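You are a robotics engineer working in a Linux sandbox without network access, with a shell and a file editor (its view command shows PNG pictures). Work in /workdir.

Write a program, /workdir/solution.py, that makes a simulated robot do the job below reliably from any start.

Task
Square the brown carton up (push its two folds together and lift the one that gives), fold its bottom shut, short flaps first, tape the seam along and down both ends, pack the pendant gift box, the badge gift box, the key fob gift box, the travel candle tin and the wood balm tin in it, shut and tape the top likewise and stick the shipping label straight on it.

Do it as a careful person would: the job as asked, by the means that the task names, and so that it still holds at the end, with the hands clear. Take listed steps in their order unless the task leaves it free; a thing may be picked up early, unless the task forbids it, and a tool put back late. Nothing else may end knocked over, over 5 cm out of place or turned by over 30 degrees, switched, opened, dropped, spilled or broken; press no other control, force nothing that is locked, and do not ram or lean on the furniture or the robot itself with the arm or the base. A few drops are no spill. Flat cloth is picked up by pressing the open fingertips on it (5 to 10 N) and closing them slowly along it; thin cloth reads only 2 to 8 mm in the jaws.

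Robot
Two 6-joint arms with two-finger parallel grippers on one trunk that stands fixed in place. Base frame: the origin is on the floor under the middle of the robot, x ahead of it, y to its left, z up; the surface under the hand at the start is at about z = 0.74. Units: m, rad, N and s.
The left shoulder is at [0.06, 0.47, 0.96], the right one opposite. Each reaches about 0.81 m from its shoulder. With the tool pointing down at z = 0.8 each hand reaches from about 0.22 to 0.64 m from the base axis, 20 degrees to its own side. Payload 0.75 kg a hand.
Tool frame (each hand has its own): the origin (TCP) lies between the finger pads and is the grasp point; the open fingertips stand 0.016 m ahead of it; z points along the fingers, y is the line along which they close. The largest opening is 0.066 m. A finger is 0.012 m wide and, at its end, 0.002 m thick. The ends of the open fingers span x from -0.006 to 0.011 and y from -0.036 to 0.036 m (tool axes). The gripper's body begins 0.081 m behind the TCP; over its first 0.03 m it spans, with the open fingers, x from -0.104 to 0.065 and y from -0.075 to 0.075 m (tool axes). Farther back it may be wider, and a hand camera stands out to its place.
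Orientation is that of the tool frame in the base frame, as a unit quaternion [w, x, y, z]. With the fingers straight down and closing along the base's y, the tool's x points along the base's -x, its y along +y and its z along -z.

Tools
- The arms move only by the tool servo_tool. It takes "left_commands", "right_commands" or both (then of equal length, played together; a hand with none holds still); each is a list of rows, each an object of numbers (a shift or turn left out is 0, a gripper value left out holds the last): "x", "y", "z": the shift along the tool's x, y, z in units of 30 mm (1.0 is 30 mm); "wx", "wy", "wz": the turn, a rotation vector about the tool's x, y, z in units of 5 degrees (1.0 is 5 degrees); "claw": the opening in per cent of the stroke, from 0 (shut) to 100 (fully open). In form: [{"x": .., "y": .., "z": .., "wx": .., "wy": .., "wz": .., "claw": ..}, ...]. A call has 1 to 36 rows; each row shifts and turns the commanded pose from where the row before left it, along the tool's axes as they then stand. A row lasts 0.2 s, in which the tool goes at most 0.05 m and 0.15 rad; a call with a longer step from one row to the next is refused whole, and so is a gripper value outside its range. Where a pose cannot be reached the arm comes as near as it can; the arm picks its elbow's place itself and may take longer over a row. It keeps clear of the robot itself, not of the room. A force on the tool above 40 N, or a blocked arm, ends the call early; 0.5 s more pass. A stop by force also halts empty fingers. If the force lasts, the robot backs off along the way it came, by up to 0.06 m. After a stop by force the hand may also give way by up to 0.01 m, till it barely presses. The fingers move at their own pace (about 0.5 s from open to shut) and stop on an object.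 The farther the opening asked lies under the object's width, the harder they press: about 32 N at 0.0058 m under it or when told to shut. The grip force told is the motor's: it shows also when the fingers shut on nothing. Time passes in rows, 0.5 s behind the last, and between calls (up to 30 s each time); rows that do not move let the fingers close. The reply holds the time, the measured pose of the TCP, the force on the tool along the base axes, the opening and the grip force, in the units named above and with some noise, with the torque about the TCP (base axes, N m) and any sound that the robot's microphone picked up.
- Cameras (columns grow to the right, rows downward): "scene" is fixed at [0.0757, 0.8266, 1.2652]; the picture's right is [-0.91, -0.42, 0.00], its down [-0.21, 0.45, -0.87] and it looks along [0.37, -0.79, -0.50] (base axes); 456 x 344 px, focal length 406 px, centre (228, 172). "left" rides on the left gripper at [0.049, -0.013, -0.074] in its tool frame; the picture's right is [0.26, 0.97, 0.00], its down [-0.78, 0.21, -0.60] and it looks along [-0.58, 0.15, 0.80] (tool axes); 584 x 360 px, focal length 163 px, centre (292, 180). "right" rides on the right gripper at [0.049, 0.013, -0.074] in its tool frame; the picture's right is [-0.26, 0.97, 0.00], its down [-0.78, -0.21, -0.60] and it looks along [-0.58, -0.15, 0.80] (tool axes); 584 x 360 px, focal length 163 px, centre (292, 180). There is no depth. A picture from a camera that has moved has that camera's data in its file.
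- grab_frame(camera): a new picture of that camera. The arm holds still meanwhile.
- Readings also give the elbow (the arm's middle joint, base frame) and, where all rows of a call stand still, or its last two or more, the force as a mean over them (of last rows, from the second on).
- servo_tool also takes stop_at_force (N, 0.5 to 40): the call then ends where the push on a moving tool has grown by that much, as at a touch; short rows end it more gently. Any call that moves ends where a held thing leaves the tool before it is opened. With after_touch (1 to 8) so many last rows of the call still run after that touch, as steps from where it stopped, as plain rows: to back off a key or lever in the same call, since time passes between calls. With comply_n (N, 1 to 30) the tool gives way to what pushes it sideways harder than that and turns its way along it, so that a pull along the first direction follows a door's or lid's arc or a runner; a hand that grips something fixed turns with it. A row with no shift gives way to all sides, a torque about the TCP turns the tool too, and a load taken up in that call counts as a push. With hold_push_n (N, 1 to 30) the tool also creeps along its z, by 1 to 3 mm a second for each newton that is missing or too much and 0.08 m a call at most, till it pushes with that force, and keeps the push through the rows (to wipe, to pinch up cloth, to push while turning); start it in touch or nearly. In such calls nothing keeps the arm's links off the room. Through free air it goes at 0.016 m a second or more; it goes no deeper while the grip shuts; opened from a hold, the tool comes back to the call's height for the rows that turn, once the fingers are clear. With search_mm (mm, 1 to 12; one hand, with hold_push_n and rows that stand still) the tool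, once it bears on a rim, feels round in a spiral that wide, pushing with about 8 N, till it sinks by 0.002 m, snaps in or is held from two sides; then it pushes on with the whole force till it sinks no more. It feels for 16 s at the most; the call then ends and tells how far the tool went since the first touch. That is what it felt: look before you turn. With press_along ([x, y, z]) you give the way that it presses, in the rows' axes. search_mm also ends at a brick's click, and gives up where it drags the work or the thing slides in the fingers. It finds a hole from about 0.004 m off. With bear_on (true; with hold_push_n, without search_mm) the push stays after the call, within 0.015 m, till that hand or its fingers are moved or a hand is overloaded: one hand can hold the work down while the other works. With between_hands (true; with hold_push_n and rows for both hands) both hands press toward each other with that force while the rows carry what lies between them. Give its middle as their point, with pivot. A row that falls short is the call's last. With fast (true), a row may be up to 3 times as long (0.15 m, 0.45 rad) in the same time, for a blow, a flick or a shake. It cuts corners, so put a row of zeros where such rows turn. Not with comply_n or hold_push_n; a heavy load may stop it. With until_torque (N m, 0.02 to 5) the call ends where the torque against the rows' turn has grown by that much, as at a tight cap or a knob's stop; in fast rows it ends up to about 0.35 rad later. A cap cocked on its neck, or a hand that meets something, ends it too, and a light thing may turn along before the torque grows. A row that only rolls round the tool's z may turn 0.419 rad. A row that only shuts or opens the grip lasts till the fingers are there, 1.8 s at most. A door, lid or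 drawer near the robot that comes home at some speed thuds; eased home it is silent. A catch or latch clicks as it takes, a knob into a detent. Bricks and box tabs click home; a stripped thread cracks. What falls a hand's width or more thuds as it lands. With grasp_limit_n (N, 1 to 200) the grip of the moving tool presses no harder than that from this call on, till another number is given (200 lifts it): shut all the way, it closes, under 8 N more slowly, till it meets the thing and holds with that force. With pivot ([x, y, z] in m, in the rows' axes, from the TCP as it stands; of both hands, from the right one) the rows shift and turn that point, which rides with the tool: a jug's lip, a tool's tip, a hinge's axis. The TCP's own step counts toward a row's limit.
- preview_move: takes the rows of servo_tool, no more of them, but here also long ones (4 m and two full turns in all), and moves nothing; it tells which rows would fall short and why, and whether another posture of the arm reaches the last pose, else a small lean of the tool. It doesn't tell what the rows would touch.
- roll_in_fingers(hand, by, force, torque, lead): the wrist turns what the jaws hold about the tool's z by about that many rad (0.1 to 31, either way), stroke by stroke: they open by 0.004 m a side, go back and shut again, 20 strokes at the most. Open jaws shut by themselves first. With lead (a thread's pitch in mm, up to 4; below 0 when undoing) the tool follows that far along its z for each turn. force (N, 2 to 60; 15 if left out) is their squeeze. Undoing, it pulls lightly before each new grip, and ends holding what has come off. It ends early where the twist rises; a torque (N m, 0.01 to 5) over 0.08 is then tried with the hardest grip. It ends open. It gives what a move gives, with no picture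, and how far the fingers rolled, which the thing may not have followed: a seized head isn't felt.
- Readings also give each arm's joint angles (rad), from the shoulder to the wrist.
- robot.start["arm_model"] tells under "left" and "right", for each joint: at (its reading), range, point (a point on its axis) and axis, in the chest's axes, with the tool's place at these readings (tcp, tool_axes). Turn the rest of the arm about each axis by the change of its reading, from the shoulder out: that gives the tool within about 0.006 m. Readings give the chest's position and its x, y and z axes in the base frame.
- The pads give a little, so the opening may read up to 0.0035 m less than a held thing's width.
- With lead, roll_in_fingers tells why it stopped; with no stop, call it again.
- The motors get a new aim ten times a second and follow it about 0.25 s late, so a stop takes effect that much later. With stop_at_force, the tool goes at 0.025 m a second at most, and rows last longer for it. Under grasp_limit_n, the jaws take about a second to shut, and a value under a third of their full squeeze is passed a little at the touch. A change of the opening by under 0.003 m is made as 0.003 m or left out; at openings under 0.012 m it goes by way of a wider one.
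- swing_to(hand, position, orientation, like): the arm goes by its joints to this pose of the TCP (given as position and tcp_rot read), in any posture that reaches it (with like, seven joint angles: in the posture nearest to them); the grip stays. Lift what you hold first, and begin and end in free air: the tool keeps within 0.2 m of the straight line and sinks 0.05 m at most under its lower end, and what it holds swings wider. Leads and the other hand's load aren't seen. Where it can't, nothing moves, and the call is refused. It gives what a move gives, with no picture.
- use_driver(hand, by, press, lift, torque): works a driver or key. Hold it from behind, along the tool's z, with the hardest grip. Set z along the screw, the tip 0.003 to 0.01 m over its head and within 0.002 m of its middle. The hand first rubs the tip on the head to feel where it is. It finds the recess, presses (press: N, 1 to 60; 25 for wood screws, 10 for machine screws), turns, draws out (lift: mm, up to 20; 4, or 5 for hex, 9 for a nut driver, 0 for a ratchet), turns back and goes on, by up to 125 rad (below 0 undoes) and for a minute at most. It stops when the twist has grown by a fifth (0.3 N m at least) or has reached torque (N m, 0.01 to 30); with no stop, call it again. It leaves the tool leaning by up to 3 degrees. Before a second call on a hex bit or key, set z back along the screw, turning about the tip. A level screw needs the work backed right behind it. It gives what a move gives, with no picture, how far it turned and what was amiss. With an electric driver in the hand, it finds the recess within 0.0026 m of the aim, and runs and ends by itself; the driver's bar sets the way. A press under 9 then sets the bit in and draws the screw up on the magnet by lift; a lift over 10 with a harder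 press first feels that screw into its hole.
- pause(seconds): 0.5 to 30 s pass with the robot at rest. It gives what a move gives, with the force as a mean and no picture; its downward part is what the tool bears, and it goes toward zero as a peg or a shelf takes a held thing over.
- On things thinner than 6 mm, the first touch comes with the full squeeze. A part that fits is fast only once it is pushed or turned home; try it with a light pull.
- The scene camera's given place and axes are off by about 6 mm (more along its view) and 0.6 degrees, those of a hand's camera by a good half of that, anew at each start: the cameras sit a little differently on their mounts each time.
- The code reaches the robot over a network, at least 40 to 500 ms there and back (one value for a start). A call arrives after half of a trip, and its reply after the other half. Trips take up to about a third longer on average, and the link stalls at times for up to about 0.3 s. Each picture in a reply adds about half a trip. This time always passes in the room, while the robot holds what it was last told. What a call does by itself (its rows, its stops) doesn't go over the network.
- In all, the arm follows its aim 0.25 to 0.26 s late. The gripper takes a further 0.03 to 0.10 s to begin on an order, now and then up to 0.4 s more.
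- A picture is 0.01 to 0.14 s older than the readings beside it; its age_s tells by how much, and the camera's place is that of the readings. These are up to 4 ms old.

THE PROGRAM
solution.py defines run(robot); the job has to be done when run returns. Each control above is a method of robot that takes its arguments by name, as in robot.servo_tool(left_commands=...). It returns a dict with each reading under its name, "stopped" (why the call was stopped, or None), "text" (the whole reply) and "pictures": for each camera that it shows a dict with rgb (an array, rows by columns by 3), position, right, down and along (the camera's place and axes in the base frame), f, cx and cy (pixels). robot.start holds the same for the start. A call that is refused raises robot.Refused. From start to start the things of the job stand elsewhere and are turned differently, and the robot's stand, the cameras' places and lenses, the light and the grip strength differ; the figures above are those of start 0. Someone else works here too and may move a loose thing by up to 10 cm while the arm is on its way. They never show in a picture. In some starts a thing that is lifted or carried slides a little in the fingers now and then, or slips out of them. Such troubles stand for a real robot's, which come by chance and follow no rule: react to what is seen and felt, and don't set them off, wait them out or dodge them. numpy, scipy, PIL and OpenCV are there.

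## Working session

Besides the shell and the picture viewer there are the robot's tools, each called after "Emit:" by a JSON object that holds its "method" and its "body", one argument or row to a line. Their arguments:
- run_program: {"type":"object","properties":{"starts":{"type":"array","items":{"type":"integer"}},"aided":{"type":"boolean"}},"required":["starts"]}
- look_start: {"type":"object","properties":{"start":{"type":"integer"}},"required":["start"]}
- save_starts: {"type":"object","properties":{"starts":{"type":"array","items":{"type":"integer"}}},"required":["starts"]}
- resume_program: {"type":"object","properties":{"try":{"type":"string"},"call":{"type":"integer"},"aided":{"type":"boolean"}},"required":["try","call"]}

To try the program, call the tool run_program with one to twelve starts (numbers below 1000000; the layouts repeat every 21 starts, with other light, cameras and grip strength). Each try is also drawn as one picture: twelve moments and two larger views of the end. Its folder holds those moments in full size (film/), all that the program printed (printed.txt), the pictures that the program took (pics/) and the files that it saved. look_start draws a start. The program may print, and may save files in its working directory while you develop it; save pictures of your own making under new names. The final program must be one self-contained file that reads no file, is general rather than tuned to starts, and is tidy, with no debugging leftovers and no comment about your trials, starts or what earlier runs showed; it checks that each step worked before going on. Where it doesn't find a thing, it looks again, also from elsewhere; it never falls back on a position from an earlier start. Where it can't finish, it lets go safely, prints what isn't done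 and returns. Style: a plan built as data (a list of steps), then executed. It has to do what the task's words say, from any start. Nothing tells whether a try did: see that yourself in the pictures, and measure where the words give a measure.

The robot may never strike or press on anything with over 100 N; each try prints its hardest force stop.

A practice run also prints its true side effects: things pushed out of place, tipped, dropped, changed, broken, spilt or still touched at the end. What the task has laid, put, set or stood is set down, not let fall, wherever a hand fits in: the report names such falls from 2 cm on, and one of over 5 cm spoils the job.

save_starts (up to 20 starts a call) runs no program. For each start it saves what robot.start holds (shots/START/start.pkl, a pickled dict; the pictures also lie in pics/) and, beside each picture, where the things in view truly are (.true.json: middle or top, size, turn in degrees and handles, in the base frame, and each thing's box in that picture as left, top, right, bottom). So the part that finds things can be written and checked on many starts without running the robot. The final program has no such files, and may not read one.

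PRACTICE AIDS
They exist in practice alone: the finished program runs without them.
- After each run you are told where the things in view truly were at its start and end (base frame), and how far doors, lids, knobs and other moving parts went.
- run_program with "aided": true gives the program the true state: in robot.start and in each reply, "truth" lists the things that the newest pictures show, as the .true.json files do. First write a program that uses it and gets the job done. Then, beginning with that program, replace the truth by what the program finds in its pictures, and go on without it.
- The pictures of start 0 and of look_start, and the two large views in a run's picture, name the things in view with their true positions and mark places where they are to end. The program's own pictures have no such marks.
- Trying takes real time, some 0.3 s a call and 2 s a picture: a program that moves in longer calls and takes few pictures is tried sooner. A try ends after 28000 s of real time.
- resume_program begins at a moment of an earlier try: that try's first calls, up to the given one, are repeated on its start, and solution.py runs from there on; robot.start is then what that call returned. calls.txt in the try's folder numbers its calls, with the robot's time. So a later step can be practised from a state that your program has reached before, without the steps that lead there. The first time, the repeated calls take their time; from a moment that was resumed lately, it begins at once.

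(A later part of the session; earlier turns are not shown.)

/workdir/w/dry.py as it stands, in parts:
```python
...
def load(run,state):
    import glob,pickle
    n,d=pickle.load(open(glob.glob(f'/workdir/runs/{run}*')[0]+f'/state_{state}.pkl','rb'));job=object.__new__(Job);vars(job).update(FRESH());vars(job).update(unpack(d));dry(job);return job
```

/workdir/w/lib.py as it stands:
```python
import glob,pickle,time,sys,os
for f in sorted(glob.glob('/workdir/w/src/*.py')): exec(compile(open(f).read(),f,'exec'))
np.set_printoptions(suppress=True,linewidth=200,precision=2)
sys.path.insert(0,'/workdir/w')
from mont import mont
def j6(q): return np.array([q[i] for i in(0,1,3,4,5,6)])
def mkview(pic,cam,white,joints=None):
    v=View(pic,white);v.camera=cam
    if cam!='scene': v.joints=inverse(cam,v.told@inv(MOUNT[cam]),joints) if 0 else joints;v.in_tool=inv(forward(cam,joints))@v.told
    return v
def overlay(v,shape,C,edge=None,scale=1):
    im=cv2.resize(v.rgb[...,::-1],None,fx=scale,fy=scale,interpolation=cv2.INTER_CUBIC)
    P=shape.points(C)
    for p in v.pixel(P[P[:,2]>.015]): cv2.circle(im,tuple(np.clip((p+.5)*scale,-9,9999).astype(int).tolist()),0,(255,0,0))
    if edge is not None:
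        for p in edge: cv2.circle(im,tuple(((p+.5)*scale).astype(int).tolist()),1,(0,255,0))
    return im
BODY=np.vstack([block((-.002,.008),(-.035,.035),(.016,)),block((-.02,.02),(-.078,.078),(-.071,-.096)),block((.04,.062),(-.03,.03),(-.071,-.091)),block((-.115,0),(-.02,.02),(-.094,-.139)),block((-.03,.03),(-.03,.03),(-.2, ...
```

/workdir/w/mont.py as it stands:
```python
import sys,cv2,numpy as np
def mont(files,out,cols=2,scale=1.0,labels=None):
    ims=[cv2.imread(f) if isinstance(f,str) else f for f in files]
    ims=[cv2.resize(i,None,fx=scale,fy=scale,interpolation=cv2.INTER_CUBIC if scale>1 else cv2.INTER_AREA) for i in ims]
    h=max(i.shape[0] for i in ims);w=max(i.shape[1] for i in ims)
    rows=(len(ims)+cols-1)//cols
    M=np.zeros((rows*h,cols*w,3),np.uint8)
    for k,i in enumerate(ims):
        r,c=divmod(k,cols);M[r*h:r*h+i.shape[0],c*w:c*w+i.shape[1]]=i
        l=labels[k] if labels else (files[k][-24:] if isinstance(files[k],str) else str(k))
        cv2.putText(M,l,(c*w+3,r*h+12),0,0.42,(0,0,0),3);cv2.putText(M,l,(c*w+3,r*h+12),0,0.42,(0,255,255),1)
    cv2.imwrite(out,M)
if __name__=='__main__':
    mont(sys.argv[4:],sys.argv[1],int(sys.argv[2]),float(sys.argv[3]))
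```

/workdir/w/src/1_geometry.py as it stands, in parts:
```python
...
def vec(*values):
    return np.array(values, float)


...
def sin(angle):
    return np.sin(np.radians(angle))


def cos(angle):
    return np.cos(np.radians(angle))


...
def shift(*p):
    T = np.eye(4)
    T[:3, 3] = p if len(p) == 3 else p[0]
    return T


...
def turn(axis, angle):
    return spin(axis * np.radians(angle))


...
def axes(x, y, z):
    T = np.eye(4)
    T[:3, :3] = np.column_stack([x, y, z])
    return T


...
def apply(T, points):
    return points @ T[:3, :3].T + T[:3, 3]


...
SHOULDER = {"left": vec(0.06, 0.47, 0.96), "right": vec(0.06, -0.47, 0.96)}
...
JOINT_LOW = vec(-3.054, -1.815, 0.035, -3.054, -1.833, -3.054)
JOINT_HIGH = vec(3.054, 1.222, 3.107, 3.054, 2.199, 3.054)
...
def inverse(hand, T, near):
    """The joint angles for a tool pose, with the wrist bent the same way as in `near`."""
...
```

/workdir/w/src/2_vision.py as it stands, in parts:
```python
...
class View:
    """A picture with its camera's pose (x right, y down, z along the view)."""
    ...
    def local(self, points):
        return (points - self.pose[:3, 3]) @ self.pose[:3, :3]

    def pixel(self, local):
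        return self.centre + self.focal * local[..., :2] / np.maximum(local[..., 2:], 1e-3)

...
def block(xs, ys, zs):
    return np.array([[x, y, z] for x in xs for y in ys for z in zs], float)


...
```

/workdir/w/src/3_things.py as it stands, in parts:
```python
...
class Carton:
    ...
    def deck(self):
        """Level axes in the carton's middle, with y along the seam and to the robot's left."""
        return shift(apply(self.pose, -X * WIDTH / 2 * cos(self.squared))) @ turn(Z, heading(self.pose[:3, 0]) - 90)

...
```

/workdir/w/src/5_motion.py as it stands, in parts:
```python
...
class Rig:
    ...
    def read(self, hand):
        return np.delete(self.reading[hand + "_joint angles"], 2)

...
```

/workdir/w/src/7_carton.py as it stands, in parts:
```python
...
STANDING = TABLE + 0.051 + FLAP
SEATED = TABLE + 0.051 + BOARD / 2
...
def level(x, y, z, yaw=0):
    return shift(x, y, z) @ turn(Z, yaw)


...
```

Emit:
{"method": "resume_program", "body": {
  "try": "056_start14",
  "call": 55,
  "aided": true
}}

```text
start 14: the program ran to its end; ended at 148 s after 14 calls; force stops 0; side effects: none; picture: runs/057_start14/film.png
truly, at the start (base frame, m): brown carton middle [0.425, 0.105, 0.742], turned -90.0 degrees; pendant gift box middle [0.31, 0.295, 0.753], turned -86.0 degrees; brown carton inside top [0.38, 0.105, 0.818], turned -90.0 degrees; badge gift box middle [0.315, 0.39, 0.756], turned -96.0 degrees; key fob gift box middle [0.395, 0.3, 0.751], turned -93.0 degrees; travel candle tin middle [0.405, 0.4, 0.759], turned -90.0 degrees; wood balm tin middle [0.435, -0.39, 0.752], turned -90.0 degrees; shipping label middle [0.54, 0.34, 0.815], turned -90.0 degrees; brown carton back bottom flap middle [0.336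, -0.045, 0.751], turned to 0.0 degrees (shut 90.0, open 0.0); brown carton right bottom flap middle [0.34, -0.08, 0.744], turned to -0.0 degrees (shut 90.0, open 0.0); brown carton front bottom flap middle [0.336, 0.105, 0.742], turned to 0.0 degrees (shut 90.0, open 0.0); brown carton back wall middle [0.425, -0.045, 0.751], turned to 178.0 degrees (shut 90.0, open 0.0); brown carton left bottom flap middle [0.34, 0.14, 0.748], turned to 0.0 degrees (shut 90.0, open 0.0); brown carton left wall middle [0.425, 0.14, 0.748], turned to 2.0 degrees (shut 90.0, open 0.0); brown carton back top flap middle [0.514, -0.045, 0.751], turned to 0.0 degrees (shut 90.0, open 0.0); label feeder middle [0.566, 0.34, 0.777], turned -90.0 degrees
truly, at the end (base frame, m): brown carton middle [0.428, -0.009, 0.742], turned -90.0 degrees; pendant gift box middle [0.31, 0.295, 0.753], turned -86.0 degrees; brown carton inside top [0.383, -0.008, 0.818], turned -90.0 degrees; badge gift box middle [0.315, 0.39, 0.756], turned -96.0 degrees; key fob gift box middle [0.395, 0.3, 0.751], turned -93.0 degrees; travel candle tin middle [0.405, 0.4, 0.759], turned -90.0 degrees; wood balm tin middle [0.435, -0.39, 0.752], turned -90.0 degrees; shipping label middle [0.54, 0.34, 0.815], turned -90.0 degrees; red tape gun middle [0.449, -0.283, 0.769], turned 5.0 degrees; label feeder middle [0.566, 0.34, 0.777], turned -90.0 degrees; brown carton right bottom flap middle [0.342, -0.13, 0.817], turned to -0.0 degrees (shut 90.0, open 0.0); brown carton right wall middle [0.427, -0.131, 0.818], turned to 81.7 degrees (shut 90.0, open 0.0); brown carton left bottom flap middle [0.344, 0.093, 0.818], turned to 0.0 degrees (shut 90.0, open 0.0); brown carton left wall middle [0.429, 0.093, 0.818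], turned to 81.7 degrees (shut 90.0, open 0.0); brown carton right top flap middle [0.512, -0.132, 0.817], turned to -0.0 degrees (shut 90.0, open 0.0); brown carton back bottom flap middle [0.339, -0.029, 0.894], turned to 0.0 degrees (shut 90.0, open 0.0)
truly, parts that move: brown carton back bottom flap turns from 90 (shut) to 0 (open) degrees: 0 at the start, 0 to 0 on the way, 0 at the end; brown carton right bottom flap turns from 90 (shut) to 0 (open) degrees: -0 at the start, -0 to -0 on the way, -0 at the end; brown carton front bottom flap turns from 90 (shut) to 0 (open) degrees: 0 at the start, 0 to 0.1 on the way, 0.1 at the end; brown carton back wall turns from 90 (shut) to 0 (open) degrees: 178 at the start, 45 to 178 on the way, 98.3 at the end; brown carton left bottom flap turns from 90 (shut) to 0 (open) degrees: 0 at the start, 0 to 0 on the way, 0 at the end; brown carton left wall turns from 90 (shut) to 0 (open) degrees: 2 at the start, 2 to 135 on the way, 81.7 at the end; brown carton back top flap turns from 90 (shut) to 0 (open) degrees: 0 at the start, 0 to 0 on the way, 0 at the end; brown carton left top flap turns from 90 (shut) to 0 (open) degrees: 0 at the start, 0 to 0 on the way, 0 at the end
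{'name': 'red tape gun', 'centre': [0.449, -0.283, 0.769], 'size': [0.307, 0.125, 0.058], 'yaw': 5.0, 'tilt': 0, 'foot_top_z': [0.74, 0.798], 'handles': [[0.357, -0.308, 0.769]], 'n': 58}
{'name': 'red tape gun', 'centre': [0.449, -0.283, 0.769], 'size': [0.307, 0.125, 0.058], 'yaw': 5.0, 'tilt': 0, 'foot_top_z': [0.74, 0.798], 'handles': [[0.357, -0.308, 0.769]], 'n': 60}
{'name': 'red tape gun', 'centre': [0.449, -0.283, 0.769], 'size': [0.307, 0.125, 0.058], 'yaw': 5.0, 'tilt': 0, 'foot_top_z': [0.74, 0.798], 'handles': [[0.357, -0.308, 0.769]], 'n': 62}
{'name': 'red tape gun', 'centre': [0.449, -0.283, 0.769], 'size': [0.307, 0.125, 0.058], 'yaw': 5.0, 'tilt': 0, 'foot_top_z': [0.74, 0.798], 'handles': [[0.357, -0.308, 0.769]], 'n': 64}
{'name': 'red tape gun', 'centre': [0.449, -0.283, 0.769], 'size': [0.307, 0.125, 0.058], 'yaw': 5.0, 'tilt': 0, 'foot_top_z': [0.74, 0.798], 'handles': [[0.357, -0.308, 0.769]], 'n': 66}
{'name': 'red tape gun', 'centre': [0.449, -0.283, 0.769], 'size': [0.307, 0.125, 0.058], 'yaw': 5.0, 'tilt': 0, 'foot_top_z': [0.74, 0.798], 'handles': [[0.357, -0.308, 0.769]], 'n': 68}
```

```bash
cd /workdir; cat >> w/lib.py <<'E'
def loadviews(run):
    out=[]
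    for d in pickle.load(open(glob.glob(f'/workdir/runs/{run}*')[0]+'/views.pkl','rb')):
        P=d['pose'];v=View(dict(rgb=d['rgb'],position=P[:3,3],right=P[:3,0],down=P[:3,1],along=P[:3,2],f=d['focal'],cx=d['centre'][0]+.5,cy=d['centre'][1]+.5),d['white'])
        v.camera=d['camera'];v.n=d['n'];v.truth={t['name']:t for t in d['truth']};v.tool=d['tool'];v.gap=d['gap'];out.append(v)
    return out
def rectify(v,T,xs,ys,res=.0005,grid=.02,gamma=.8):
    us=np.arange(*xs,res);ws=np.arange(ys[1],ys[0],-res);U,W=np.meshgrid(us,ws)
    uv=v.pixel(v.local(apply(T,np.dstack([U,W,0*U])))).astype(np.float32)
    im=cv2.remap((255*(v.rgb[...,::-1]/255.)**gamma).astype(np.uint8),uv[...,0],uv[...,1],cv2.INTER_CUBIC)
    for u in np.arange(np.ceil(xs[0]/grid)*grid,xs[1]-res,grid):
        i=int((u-xs[0])/res);im[::5,i]=(255,0,0);cv2.putText(im,'%d'%round(u*1000),(i-12,25),0,.35,(0,0,0),1)
    for w in np.arange(np.ceil(ys[0]/grid)*grid,ys[1],grid):
        i=min(int((ys[1]-w)/res),len(ws)-1);im[i,::5]=(255,0,0);cv2.putText(im,'%d'%round(w*1000),(0,i),0,.35,(0,0,0),1)
    return im
E
python3 - <<'E'
exec(open('/workdir/w/lib.py').read())
V=loadviews('057');G=shift(.357,-.308,.769)@turn(Z,5)
ims=[rectify(V[0],G@shift(0,0,.025),(-.08,.28),(-.08,.1)),rectify(V[1],G@shift(0,0,.025),(-.08,.28),(-.08,.1)),rectify(V[2],G@shift(0,0,.013),(-.08,.28),(-.08,.1)),rectify(V[4],G@shift(0,-.03,0)@turn(X,90),(-.08,.28),(-.06,.12))]
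mont(ims,'w/a.png',2,1)
E
```

```text
(no output)
```

View /workdir/w/a.png

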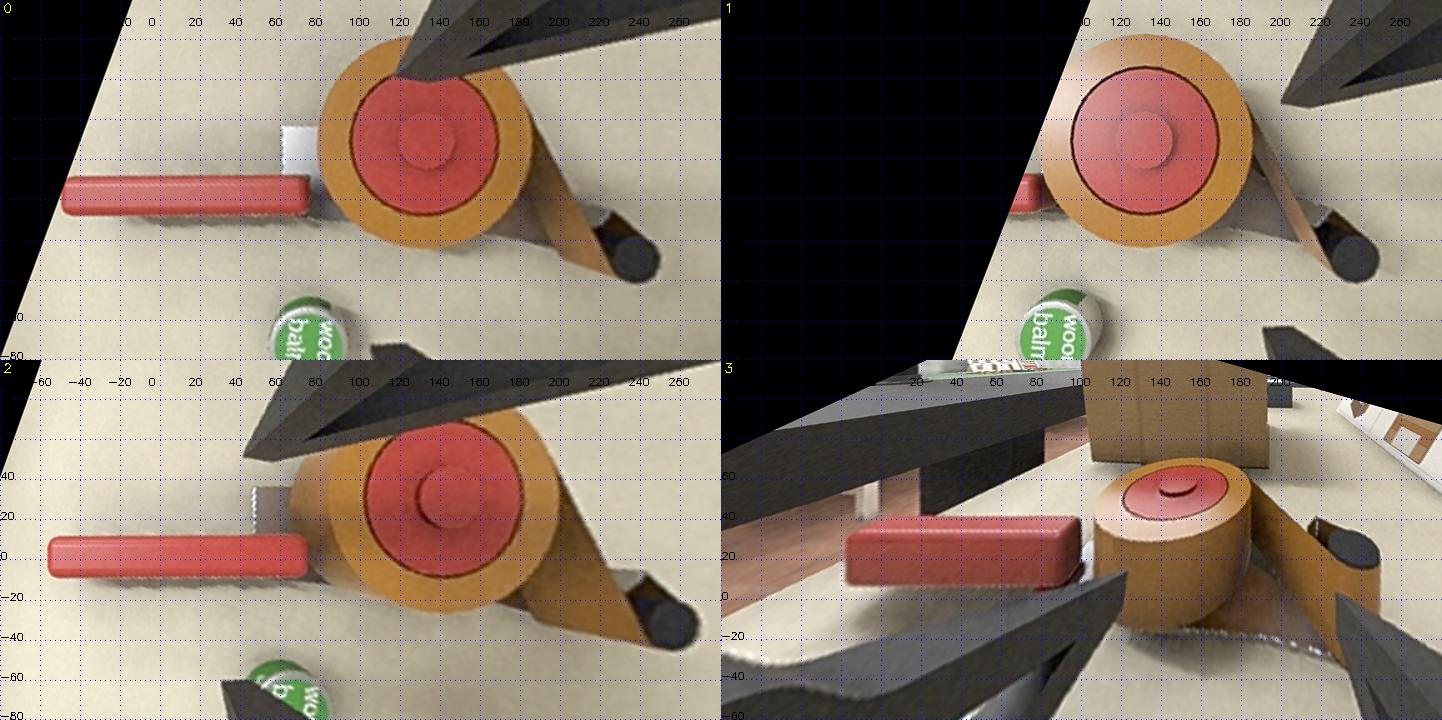

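```bash
cd /workdir; cat > /tmp/o.py <<'E'
exec(open('/workdir/w/lib.py').read())
ROLLER=vec(.2343,-.0326,0)
def held(psi,ug=.045,wg=-.008): return inv(shift(ug,0,wg)@axes(X,-Y,-Z)@turn(Y,psi))
def gun(deck,s,z,t): return deck@shift(0,s,.053+z)@turn(X,-t)@axes(-Z,-Y,-X)@shift(-ROLLER)
def info(h,T,near):
    q=inverse(h,T,near);return q,norm(apply(T,-Z*.2)-SHOULDER[h])
near=vec(0,0,0,0,-1,0)
PATH=[(-.15,-.05,-55),(-.124,-.05,-55),(-.124,0,-45),(-.11,.014,-15),(-.05,.014,0),(0,.014,10),(.06,.014,20),(.11,.014,45),(.124,0,66),(.124,-.05,68),(.124,-.05,35),(.16,-.02,35)]
print(gun(np.eye(4),0,0,20).round(2))
res=[]
for x in np.arange(.36,.52,.02):
  for y in np.arange(-.14,.03,.02):
    for yaw in range(0,55,5):
        r=0;q5=9;sl=9
        for z in (STANDING,SEATED):
            D=level(x,y,z,yaw)
            for p in PATH:
                T=gun(D,*p)@inv(held(0));q,d=info('right',T,near);r=max(r,d);q5=min(q5,abs(q[4]));w=apply(T,-Z*.2);sl=min(sl,max(w[0]-.155,w[2]-.855))
        D=level(x,y,STANDING,yaw);far=apply(D,vec(.08,0,.11));rl=norm(far+.216*vec(cos(110)*sin(50),sin(110)*sin(50),cos(50))-SHOULDER['left'])
        C=apply(D,block((-.077,.077),(-.11,.11),(0,)));gap=min(np.hypot(*(np.linspace(a,b,20)[:,:2]-vec(.483,-.27)).T).min() for a,b in((C[0],C[2]),(C[0],C[1]),(C[2],C[3])))-.053
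        res.append((max(r,rl-.02),x,y,yaw,r,rl,q5,sl,gap,C[:,0].min()))
res=np.array(sorted(res));ok=res[(res[:,8]>.008)&(res[:,7]>.045)&(res[:,9]>.28)];np.set_printoptions(precision=3);print(ok[:14])
for z in (STANDING,SEATED):
  D=level(.44,-.08,z,25)
  for p in PATH:
    T=gun(D,*p)@inv(held(0));q,d=info('right',T,near);print(p,q.round(2),round(d,3),apply(T,-Z*.2))
E
python3 /tmp/o.py
```

```text
[[ 0.    0.   -1.    0.  ]
 [-0.34 -0.94  0.    0.05]
 [-0.94  0.34  0.    0.28]
 [ 0.    0.    0.    1.  ]]
[[ 0.586  0.52  -0.06  30.     0.586  0.599  0.396  0.055  0.027  0.398]
 [ 0.591  0.52  -0.08  30.     0.567  0.611  0.404  0.055  0.009  0.398]
 [ 0.605  0.52  -0.04  30.     0.605  0.588  0.39   0.055  0.047  0.398]
 [ 0.61   0.5   -0.06  25.     0.61   0.59   0.474  0.05   0.025  0.384]
 [ 0.614  0.48  -0.08  20.     0.614  0.593  0.526  0.046  0.017  0.37 ]
 [ 0.615  0.52  -0.06  25.     0.615  0.605  0.451  0.07   0.026  0.404]
 [ 0.619  0.5   -0.08  20.     0.619  0.608  0.506  0.066  0.01   0.39 ]
 [ 0.624  0.52  -0.02  30.     0.624  0.578  0.385  0.055  0.066  0.398]
 [ 0.629  0.5   -0.04  25.     0.629  0.579  0.464  0.05   0.045  0.384]
 [ 0.634  0.48  -0.06  20.     0.634  0.58   0.529  0.046  0.035  0.37 ]
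 [ 0.634  0.52  -0.04  25.     0.634  0.594  0.438  0.07   0.046  0.404]
 [ 0.637  0.46  -0.08  15.     0.637  0.584  0.6    0.045  0.026  0.357]
 [ 0.638  0.5   -0.06  20.     0.638  0.596  0.506  0.066  0.029  0.39 ]
 [ 0.639  0.44  -0.1   10.     0.639  0.588  0.679  0.046  0.012  0.345]]
(-0.15, -0.05, -55) [ 0.04  0.45  2.13 -0.45 -1.06  1.2 ] 0.343 [ 0.403 -0.455  0.951]
(-0.124, -0.05, -55) [ 0.12  0.43  2.17 -0.37 -1.06  1.15] 0.334 [ 0.392 -0.431  0.951]
(-0.124, 0, -45) [ 0.17  0.2   2.16 -0.37 -0.82  1.05] 0.337 [ 0.385 -0.416  1.03 ]
(-0.11, 0.014, -15) [ 0.44 -0.    2.11  0.01 -0.53  0.25] 0.35 [ 0.346 -0.334  1.107]
(-0.05, 0.014, 0) [ 0.77  0.03  2.01  0.65 -0.57 -0.57] 0.373 [ 0.301 -0.236  1.122]
(0, 0.014, 10) [ 0.98  0.13  1.87  0.97 -0.68 -1.03] 0.407 [ 0.266 -0.16   1.125]
(0.06, 0.014, 20) [ 1.17  0.3   1.63  1.2  -0.8  -1.41] 0.457 [ 0.226 -0.076  1.122]
(0.11, 0.014, 45) [ 1.35  0.65  1.16  1.39 -0.94 -2.05] 0.537 [0.173 0.039 1.09 ]
(0.124, 0, 66) [ 1.42  0.95  0.83  1.44 -1.   -2.48] 0.576 [0.146 0.096 1.026]
(0.124, -0.05, 68) [ 1.42  1.04  0.83  1.38 -1.02 -2.4 ] 0.576 [0.145 0.099 0.97 ]
(0.124, -0.05, 35) [ 1.34  0.67  1.3   1.27 -0.96 -1.69] 0.516 [0.179 0.025 1.043]
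(0.16, -0.02, 35) [ 1.38  0.74  1.06  1.4  -0.96 -1.9 ] 0.55 [0.164 0.058 1.073]
(-0.15, -0.05, -55) [ 0.04  0.67  2.1  -0.42 -1.23  1.11] 0.353 [ 0.403 -0.455  0.878]
(-0.124, -0.05, -55) [ 0.12  0.66  2.13 -0.34 -1.24  1.07] 0.344 [ 0.392 -0.431  0.878]
(-0.124, 0, -45) [ 0.17  0.4   2.19 -0.31 -1.04  0.95] 0.329 [ 0.385 -0.416  0.957]
(-0.11, 0.014, -15) [ 0.44  0.16  2.2   0.01 -0.79  0.25] 0.326 [ 0.346 -0.334  1.034]
(-0.05, 0.014, 0) [ 0.77  0.17  2.12  0.49 -0.78 -0.36] 0.347 [ 0.301 -0.236  1.049]
(0, 0.014, 10) [ 0.98  0.26  1.97  0.79 -0.83 -0.77] 0.383 [ 0.266 -0.16   1.052]
(0.06, 0.014, 20) [ 1.17  0.41  1.73  1.03 -0.9  -1.16] 0.437 [ 0.226 -0.076  1.049]
(0.11, 0.014, 45) [ 1.35  0.75  1.25  1.27 -0.98 -1.84] 0.524 [0.173 0.039 1.017]
(0.124, 0, 66) [ 1.42  1.06  0.86  1.35 -1.02 -2.31] 0.573 [0.146 0.096 0.953]
(0.124, -0.05, 68) [ 1.42  1.19  0.8   1.31 -1.04 -2.28] 0.579 [0.145 0.099 0.897]
(0.124, -0.05, 35) [ 1.34  0.79  1.34  1.17 -1.01 -1.51] 0.51 [0.179 0.025 0.97 ]
(0.16, -0.02, 35) [ 1.38  0.83  1.14  1.29 -1.   -1.69] 0.54 [0.164 0.058 1.   ]
```

```bash
cd /workdir; for r in 040 041 046 047; do echo "== $r"; sed -n '/^def run/,$p' runs/${r}_start14/solution.py | cut -c1-250 | head -26; cat runs/${r}_start14/printed.txt | cut -c1-200 | tail -9; done
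```

```text
== 040
def run(robot):
    b=Bot(robot);h=Held(b,GT)
    c,M=cpose(b,('scene','left'))
    S=Seam(b,h,c,M);yaw=34
    g=sidehold(c,yaw,.02,.06,.06,85,48)
    b.go(left=(b.cmd['left'][0]+A(.03,.06,.03),None),quiet=True,claw={'left':0})
    jmove(b,left=g);b.pic('left')
    b.go(left=sidehold(c,yaw,.02,.06,-.018,85,48),quiet=True,step=.01);st(b);b.pic('left')
    S.go((.04,.0,22));S.where();cpose(b,('scene','left'))
    S.go((.11,.0,32));S.where(True);cpose(b,('scene','left'))
    S.go((.135,.005,38));S.where(True);b.pic('left')
    S.go((.15,.005,40),(.14,-.02,42));S.where(True);b.pic('left')
    S.go((.115,-.03,42));S.where(True);b.pic('left')
    S.go((.112,-.055,42));S.where(True);cpose(b,('scene','left'))
    for t in(34,28,22,16):
        S.go((.112,-.055,t));S.where(True)
    cpose(b,('scene','left'))
   roller 24 s 162.8 y -1.1 z -72.7 tau 40 lean 3 yaw -0 hand [184.  -1.  -1.] F [ 8.3 -7.  -6.8]  
   roller 27 s 164.8 y -2.1 z -79.2 tau 39 lean 1 yaw -1 hand [184.  -1.  -1.] F [ 1.8 -0.5 -2.1]  
   >> 29 c [ 0.409 -0.071  0.866] l [-0.57  0.82  0.  ] h [-0.  0. -1.] wall 87.7 bb 90.6 lb 103.2 fb 90.7 rb 101.7
   30 heard: snap
   roller 31 s 181.8 y 8.4 z -83.4 tau 32 lean 2 yaw -2 hand [184.  -1.  -1.] F [10.6 -7.  -4. ]  
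   roller 33 s 187.6 y 9.9 z -74.2 tau 26 lean 1 yaw -2 hand [184.  -1.  -1.] F [10.4 -4.2 -2.7]  
   roller 35 s 195.5 y 11.9 z -65.3 tau 19 lean 1 yaw -3 hand [184.  -1.  -1.] F [10.4 -4.9 -0.3]  
   roller 37 s 200.6 y 12.1 z -54.5 tau 13 lean -0 yaw -3 hand [184.  -1.  -1.] F [11.5 -3.7  2. ]  
   >> 39 c [ 0.409 -0.072  0.866] l [-0.57  0.82  0.  ] h [-0.  0. -1.] wall 87.7 bb 90.6 lb 102.7 fb 90.7 rb 101.7
== 041
def run(robot):
    b=Bot(robot);h=Held(b,GT)
    c,M=cpose(b,('scene','left'))
    S=Seam(b,h,c,M);yaw=34
    by(b,right=[0,0,.13],quiet=True,step=.02)
    b.go(right=S.pose(-.17,.05,8),quiet=True,step=.02,ang=.08);S.where();b.pic('scene')
    by(b,left=[0,0.03,.08],quiet=True,step=.02);b.grip('left',100,quiet=True)
    d=S.d
    for a,z,t in((.22,-.02,45),(.17,.0,30)):
        jmove(b,left=tip(S.o+d*a+Z*(z+.06),toolx(-(d*np.sin(rad(t))+Z*np.cos(rad(t))),d)))
        b.go(left=tip(S.o+d*a+Z*z,toolx(-(d*np.sin(rad(t))+Z*np.cos(rad(t))),d)),quiet=True);b.pic('left')
    jseq(b,'right',A(.25,-.1,1.9,.7,-.35,-.8));b.pic('scene')
   G 1 roller [0.286 0.088 0.865] u [ 0.01 -0.01 -1.  ] w [-0.83 -0.56  0.  ] in hand [182.  43.  -2.] gap 0.0224 F [-2.3 11.   2.1] [0.43, 0.15, -0.22] 
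   >> 3 c [ 0.409 -0.072  0.866] l [-0.57  0.82  0.  ] h [-0.  0. -1.] wall 87.7 bb 90.6 lb 102.7 fb 90.7 rb 101.7
   roller 6 s -199.2 y -15.5 z 34.6 tau 9 lean -6 yaw -1 hand [190.  43.  28.] F [ 1.3  6.9 -4.4]  
  jseq [-0.05  0.02 -0.01  0.06  0.04 -0.07]
== 046
def run(robot):
    b=Bot(robot);h=Held(b,GT)
    c,M=cpose(b,('scene','left'))
    S=Seam(b,h,c,M)
    S.go((.108,-.004,34));S.where(True)
    S.go((.085,.04,45));S.where()
    for t in(55,65,78):
        print(t)
        if t>55: S.go((.16,-.0,t),step=.02,ang=.1)
        else: S.go((.15,.04,t),step=.02,ang=.1)
        S.servo(.145,-.02,t)
        S.on(.11,-.015,t);S.on(.09,-.015,t);S.on(.075,-.015,t);S.on(.085,-.04,t);S.on(.15,-.01,t)
    b.pic('scene')
   roller 47 s 157.6 y 0.8 z -7.7 tau 56 lean 2 yaw 1 hand [171.  79.  -2.] F [-9.8  7.2 -5.2]  
78
   roller 57 s 139.2 y 7.7 z -74.3 tau 79 lean 6 yaw 1 hand [171.  78.  -5.] F [-0.7  0.5 -2.8] stopped in row 8 (right hand): the force on the tool passed its limit at 40 N (the readings are from aft
   roller 59 s 121.8 y 12.4 z -91.4 tau 82 lean 8 yaw 2 hand [172.  76.  -4.] F [-3.7  1.6  1. ] stopped in row 6 (right hand): the force on the tool passed its limit at 40 N (the readings are from af
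   roller 61 s 79.0 y -10.0 z 43.1 tau 78 lean 1 yaw 0 hand [172.  76.  -2.] F [ 9.8 -7.7 -6.7]  
   roller 63 s 64.0 y -10.6 z 44.1 tau 78 lean 1 yaw 0 hand [172.  77.  -2.] F [ 9.5 -9.1 -6.8]  
   roller 65 s 69.7 y -7.1 z 33.7 tau 77 lean 1 yaw 1 hand [172.  76.  -4.] F [-6.2  4.7 -2.8]  
   66 serv heard: snap
   roller 67 s 136.5 y -6.4 z 61.5 tau 77 lean 0 yaw 1 hand [173.  77.  -5.] F [-10.2   7.6  -4.6]  
== 047
def run(robot):
    b=Bot(robot);h=Held(b,GT)
    c,M=cpose(b,('scene','left'))
    S=Seam(b,h,c,M);t=-52
    by(b,left=[0,0,-.012],quiet=True);st(b)
    S.go((-.2,.03,-30),step=.02,ang=.1);S.go((-.17,-.07,t),step=.02,ang=.1)
    for a in(-.112,-.098,-.084):
        print('\nPRESS',a)
        S.go((-.16,-.09,t));S.servo(-.14,-.075,t)
        for z in np.arange(-.075,.012,.008): brief(S,a,z,t)
        S.on(-.16,0,t)
    S.go((-.17,.07,0),step=.02,ang=.1);S.go((.05,.09,30),step=.02,ang=.1);b.pic('scene')
PRESS -0.098
   roller 46 s -138.8 y -0.8 z -75.4 tau -51 lean 1 yaw 0 hand [203.  25.   1.] F [-3.2 -6.3 -9.4]  
[-126 5 -85 t-47 F-8] [-126 0 -86 t-45 F-7] [-125 3 -77 t-45 F-5] [-126 1 -71 t-44 F-5] [-125 5 -64 t-44 F-5] [-125 0 -58 t-44 F-5] [-125 1 -52 t-44 F-3] [-124 3 -46 t-43 F-4] [-125 3 -40 t-43 F-3] [-

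PRESS -0.084
   roller 78 s -140.5 y -2.8 z -78.0 tau -51 lean 1 yaw 1 hand [206.   7.   6.] F [ -4.1  -5.9 -10.2]  
[-125 4 -99 t-43 F-9] [-124 4 -96 t-41 F-7] [-123 3 -92 t-40 F-6] [-124 3 -85 t-40 F-7] [-124 1 -78 t-40 F-6] [-125 6 -71 t-40 F-6] [-124 7 -64 t-40 F-6] [-124 6 -59 t-39 F-5] [-124 6 -53 t-39 F-4] [-
[-123 7 -38 t-39 F-4]    roller 102 s -173.1 y 6.1 z -20.1 tau -43 lean -0 yaw -1 hand [206. -25.   2.] F [ 3.8  5.  -2.8]  
   103 serv heard: snap
```

```bash
cd /workdir; cat > /tmp/o.py <<'E'
exec(open('/workdir/w/lib.py').read())
ROLLER=vec(.2343,-.0326,0)
def held(psi,ug=.048,wg=-.008): return inv(shift(ug,0,wg)@axes(X,-Y,-Z)@turn(Y,psi))
def gun(deck,s,z,t): return deck@shift(0,s,.053+z)@turn(X,-t)@axes(-Z,-Y,-X)@shift(-ROLLER)
near=vec(0,0,0,0,1,0);np.set_printoptions(precision=3)
B=np.vstack([BODY,block((-.035,.035),(-.035,.035),(-.17,-.23))])
def path(t0,t1): return [(-.15,-.05,t0),(-.124,-.05,t0),(-.124,0,t0+5),(-.11,.014,-15),(-.08,.014,-8),(-.05,.014,0),(-.025,.014,0),(0,.014,5),(.03,.014,8),(.06,.014,10),(.11,.014,35),(.124,0,t1),(.124,-.05,t1),(.124,-.05,35),(.15,-.02,35)]
for psi,t0,t1 in ((35,-45,60),(45,-45,60),(28,-45,65)):
  PATH=path(t0,t1);Hd=inv(held(psi));res=[]
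  for x in np.arange(.40,.52,.02):
    for y in np.arange(-.12,.03,.02):
      for yaw in range(25,75,5):
        D=level(x,y,STANDING,yaw)
        C=apply(D,block((-.077,.077),(-.11,.11),(0,)));gap=min(np.hypot(*(np.linspace(a,b,20)[:,:2]-vec(.483,-.27)).T).min() for a,b in((C[0],C[2]),(C[0],C[1]),(C[2],C[3])))-.053
        if gap<.012 or C[:,0].min()<.285: continue
        far=apply(D,vec(.08,0.02,.11));rl=norm(far+.216*vec(cos(110)*sin(50),sin(110)*sin(50),cos(50))-SHOULDER['left'])
        r=0;q5=9;sl=9;m=9
        for z in (STANDING,SEATED):
            D=level(x,y,z,yaw)
            for p in PATH:
                T=gun(D,*p)@Hd;q=inverse('right',T,near);r=max(r,norm(apply(T,-Z*.2)-SHOULDER['right']));q5=min(q5,abs(q[4]));w=apply(T,B);sl=min(sl,np.maximum(w[:,0]-.155,w[:,2]-.855).min());m=min(m,(q-JOINT_LOW).min(),(JOINT_HIGH-q).min())
        res.append((max(r,rl-.01,.57-sl),x,y,yaw,r,rl,q5,sl,gap,m))
  print(psi,t0,t1);print(np.array(sorted(res))[:5])
for z in (SEATED,):
  D=level(.46,-.06,z,45)
  for p in path(-45,60):
    T=gun(D,*p)@inv(held(38));q=inverse('right',T,near);print(p,q.round(2),round(norm(apply(T,-Z*.2)-SHOULDER['right']),3),apply(T,-Z*.2))
E
python3 /tmp/o.py
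```

```text
35 -45 60
[[ 0.563  0.42  -0.08  45.     0.558  0.498  0.313  0.007  0.017  0.339]
 [ 0.565  0.42  -0.08  50.     0.565  0.492  0.304  0.007  0.014  0.297]
 [ 0.566  0.42  -0.06  50.     0.566  0.479  0.319  0.007  0.032  0.292]
 [ 0.568  0.42  -0.04  50.     0.568  0.467  0.339  0.007  0.051  0.284]
 [ 0.577  0.44  -0.06  45.     0.577  0.5    0.342  0.009  0.027  0.26 ]]
45 -45 60
[[ 0.592  0.42  -0.08  45.     0.592  0.498  0.589  0.013  0.017  0.224]
 [ 0.597  0.42  -0.08  50.     0.597  0.492  0.584  0.013  0.014  0.175]
 [ 0.598  0.42  -0.06  50.     0.598  0.479  0.604  0.013  0.032  0.166]
 [ 0.6    0.42  -0.04  50.     0.6    0.467  0.627  0.013  0.051  0.152]
 [ 0.612  0.44  -0.06  45.     0.612  0.5    0.625  0.013  0.027  0.099]]
28 -45 65
[[ 0.565  0.46  -0.06  45.     0.559  0.515  0.155  0.005  0.025  0.251]
 [ 0.57   0.48  -0.06  45.     0.57   0.53   0.17   0.017  0.027  0.238]
 [ 0.579  0.46  -0.04  45.     0.579  0.503  0.184  0.005  0.045  0.167]
 [ 0.58   0.48  -0.04  45.     0.58   0.519  0.195  0.017  0.047  0.162]
 [ 0.58   0.42  -0.08  40.     0.571  0.505  0.098 -0.01   0.023  0.204]]
(-0.15, -0.05, -45) [ 0.05  0.99  0.86  1.19  1.16 -0.79] 0.573 [ 0.631 -0.443  0.991]
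(-0.124, -0.05, -45) [ 0.08  0.91  1.02  1.23  1.1  -0.86] 0.556 [ 0.613 -0.424  0.991]
(-0.124, 0, -40) [ 0.11  0.77  1.04  1.14  1.08 -0.78] 0.553 [ 0.6   -0.412  1.062]
(-0.11, 0.014, -15) [ 0.32  0.43  1.33  0.82  0.75 -0.78] 0.511 [ 0.511 -0.322  1.15 ]
(-0.08, 0.014, -8) [ 0.45  0.33  1.45  0.65  0.6  -0.67] 0.492 [ 0.464 -0.276  1.162]
(-0.05, 0.014, 0) [ 0.61  0.27  1.52  0.31  0.47 -0.39] 0.478 [ 0.413 -0.224  1.169]
(-0.025, 0.014, 0) [ 0.67  0.25  1.54  0.21  0.45 -0.27] 0.475 [ 0.395 -0.207  1.169]
(0, 0.014, 5) [ 0.79  0.24  1.55 -0.13  0.44  0.05] 0.473 [ 0.358 -0.17   1.171]
(0.03, 0.014, 8) [ 0.9   0.25  1.54 -0.39  0.48  0.3 ] 0.475 [ 0.325 -0.137  1.171]
(0.06, 0.014, 10) [ 0.99  0.27  1.51 -0.55  0.54  0.47] 0.481 [ 0.296 -0.108  1.17 ]
(0.11, 0.014, 35) [ 1.35  0.54  1.21 -1.05  0.98  0.7 ] 0.529 [0.17  0.019 1.132]
(0.124, 0, 60) [ 1.52  0.93  0.84 -1.3   1.28  0.56] 0.575 [0.089 0.1   1.029]
(0.124, -0.05, 60) [ 1.52  1.    0.88 -1.33  1.26  0.66] 0.571 [0.089 0.1   0.979]
(0.124, -0.05, 35) [ 1.37  0.63  1.28 -1.15  0.93  0.88] 0.52 [0.16  0.029 1.068]
(0.15, -0.02, 35) [ 1.41  0.65  1.13 -1.08  1.02  0.77] 0.541 [0.142 0.047 1.098]
```

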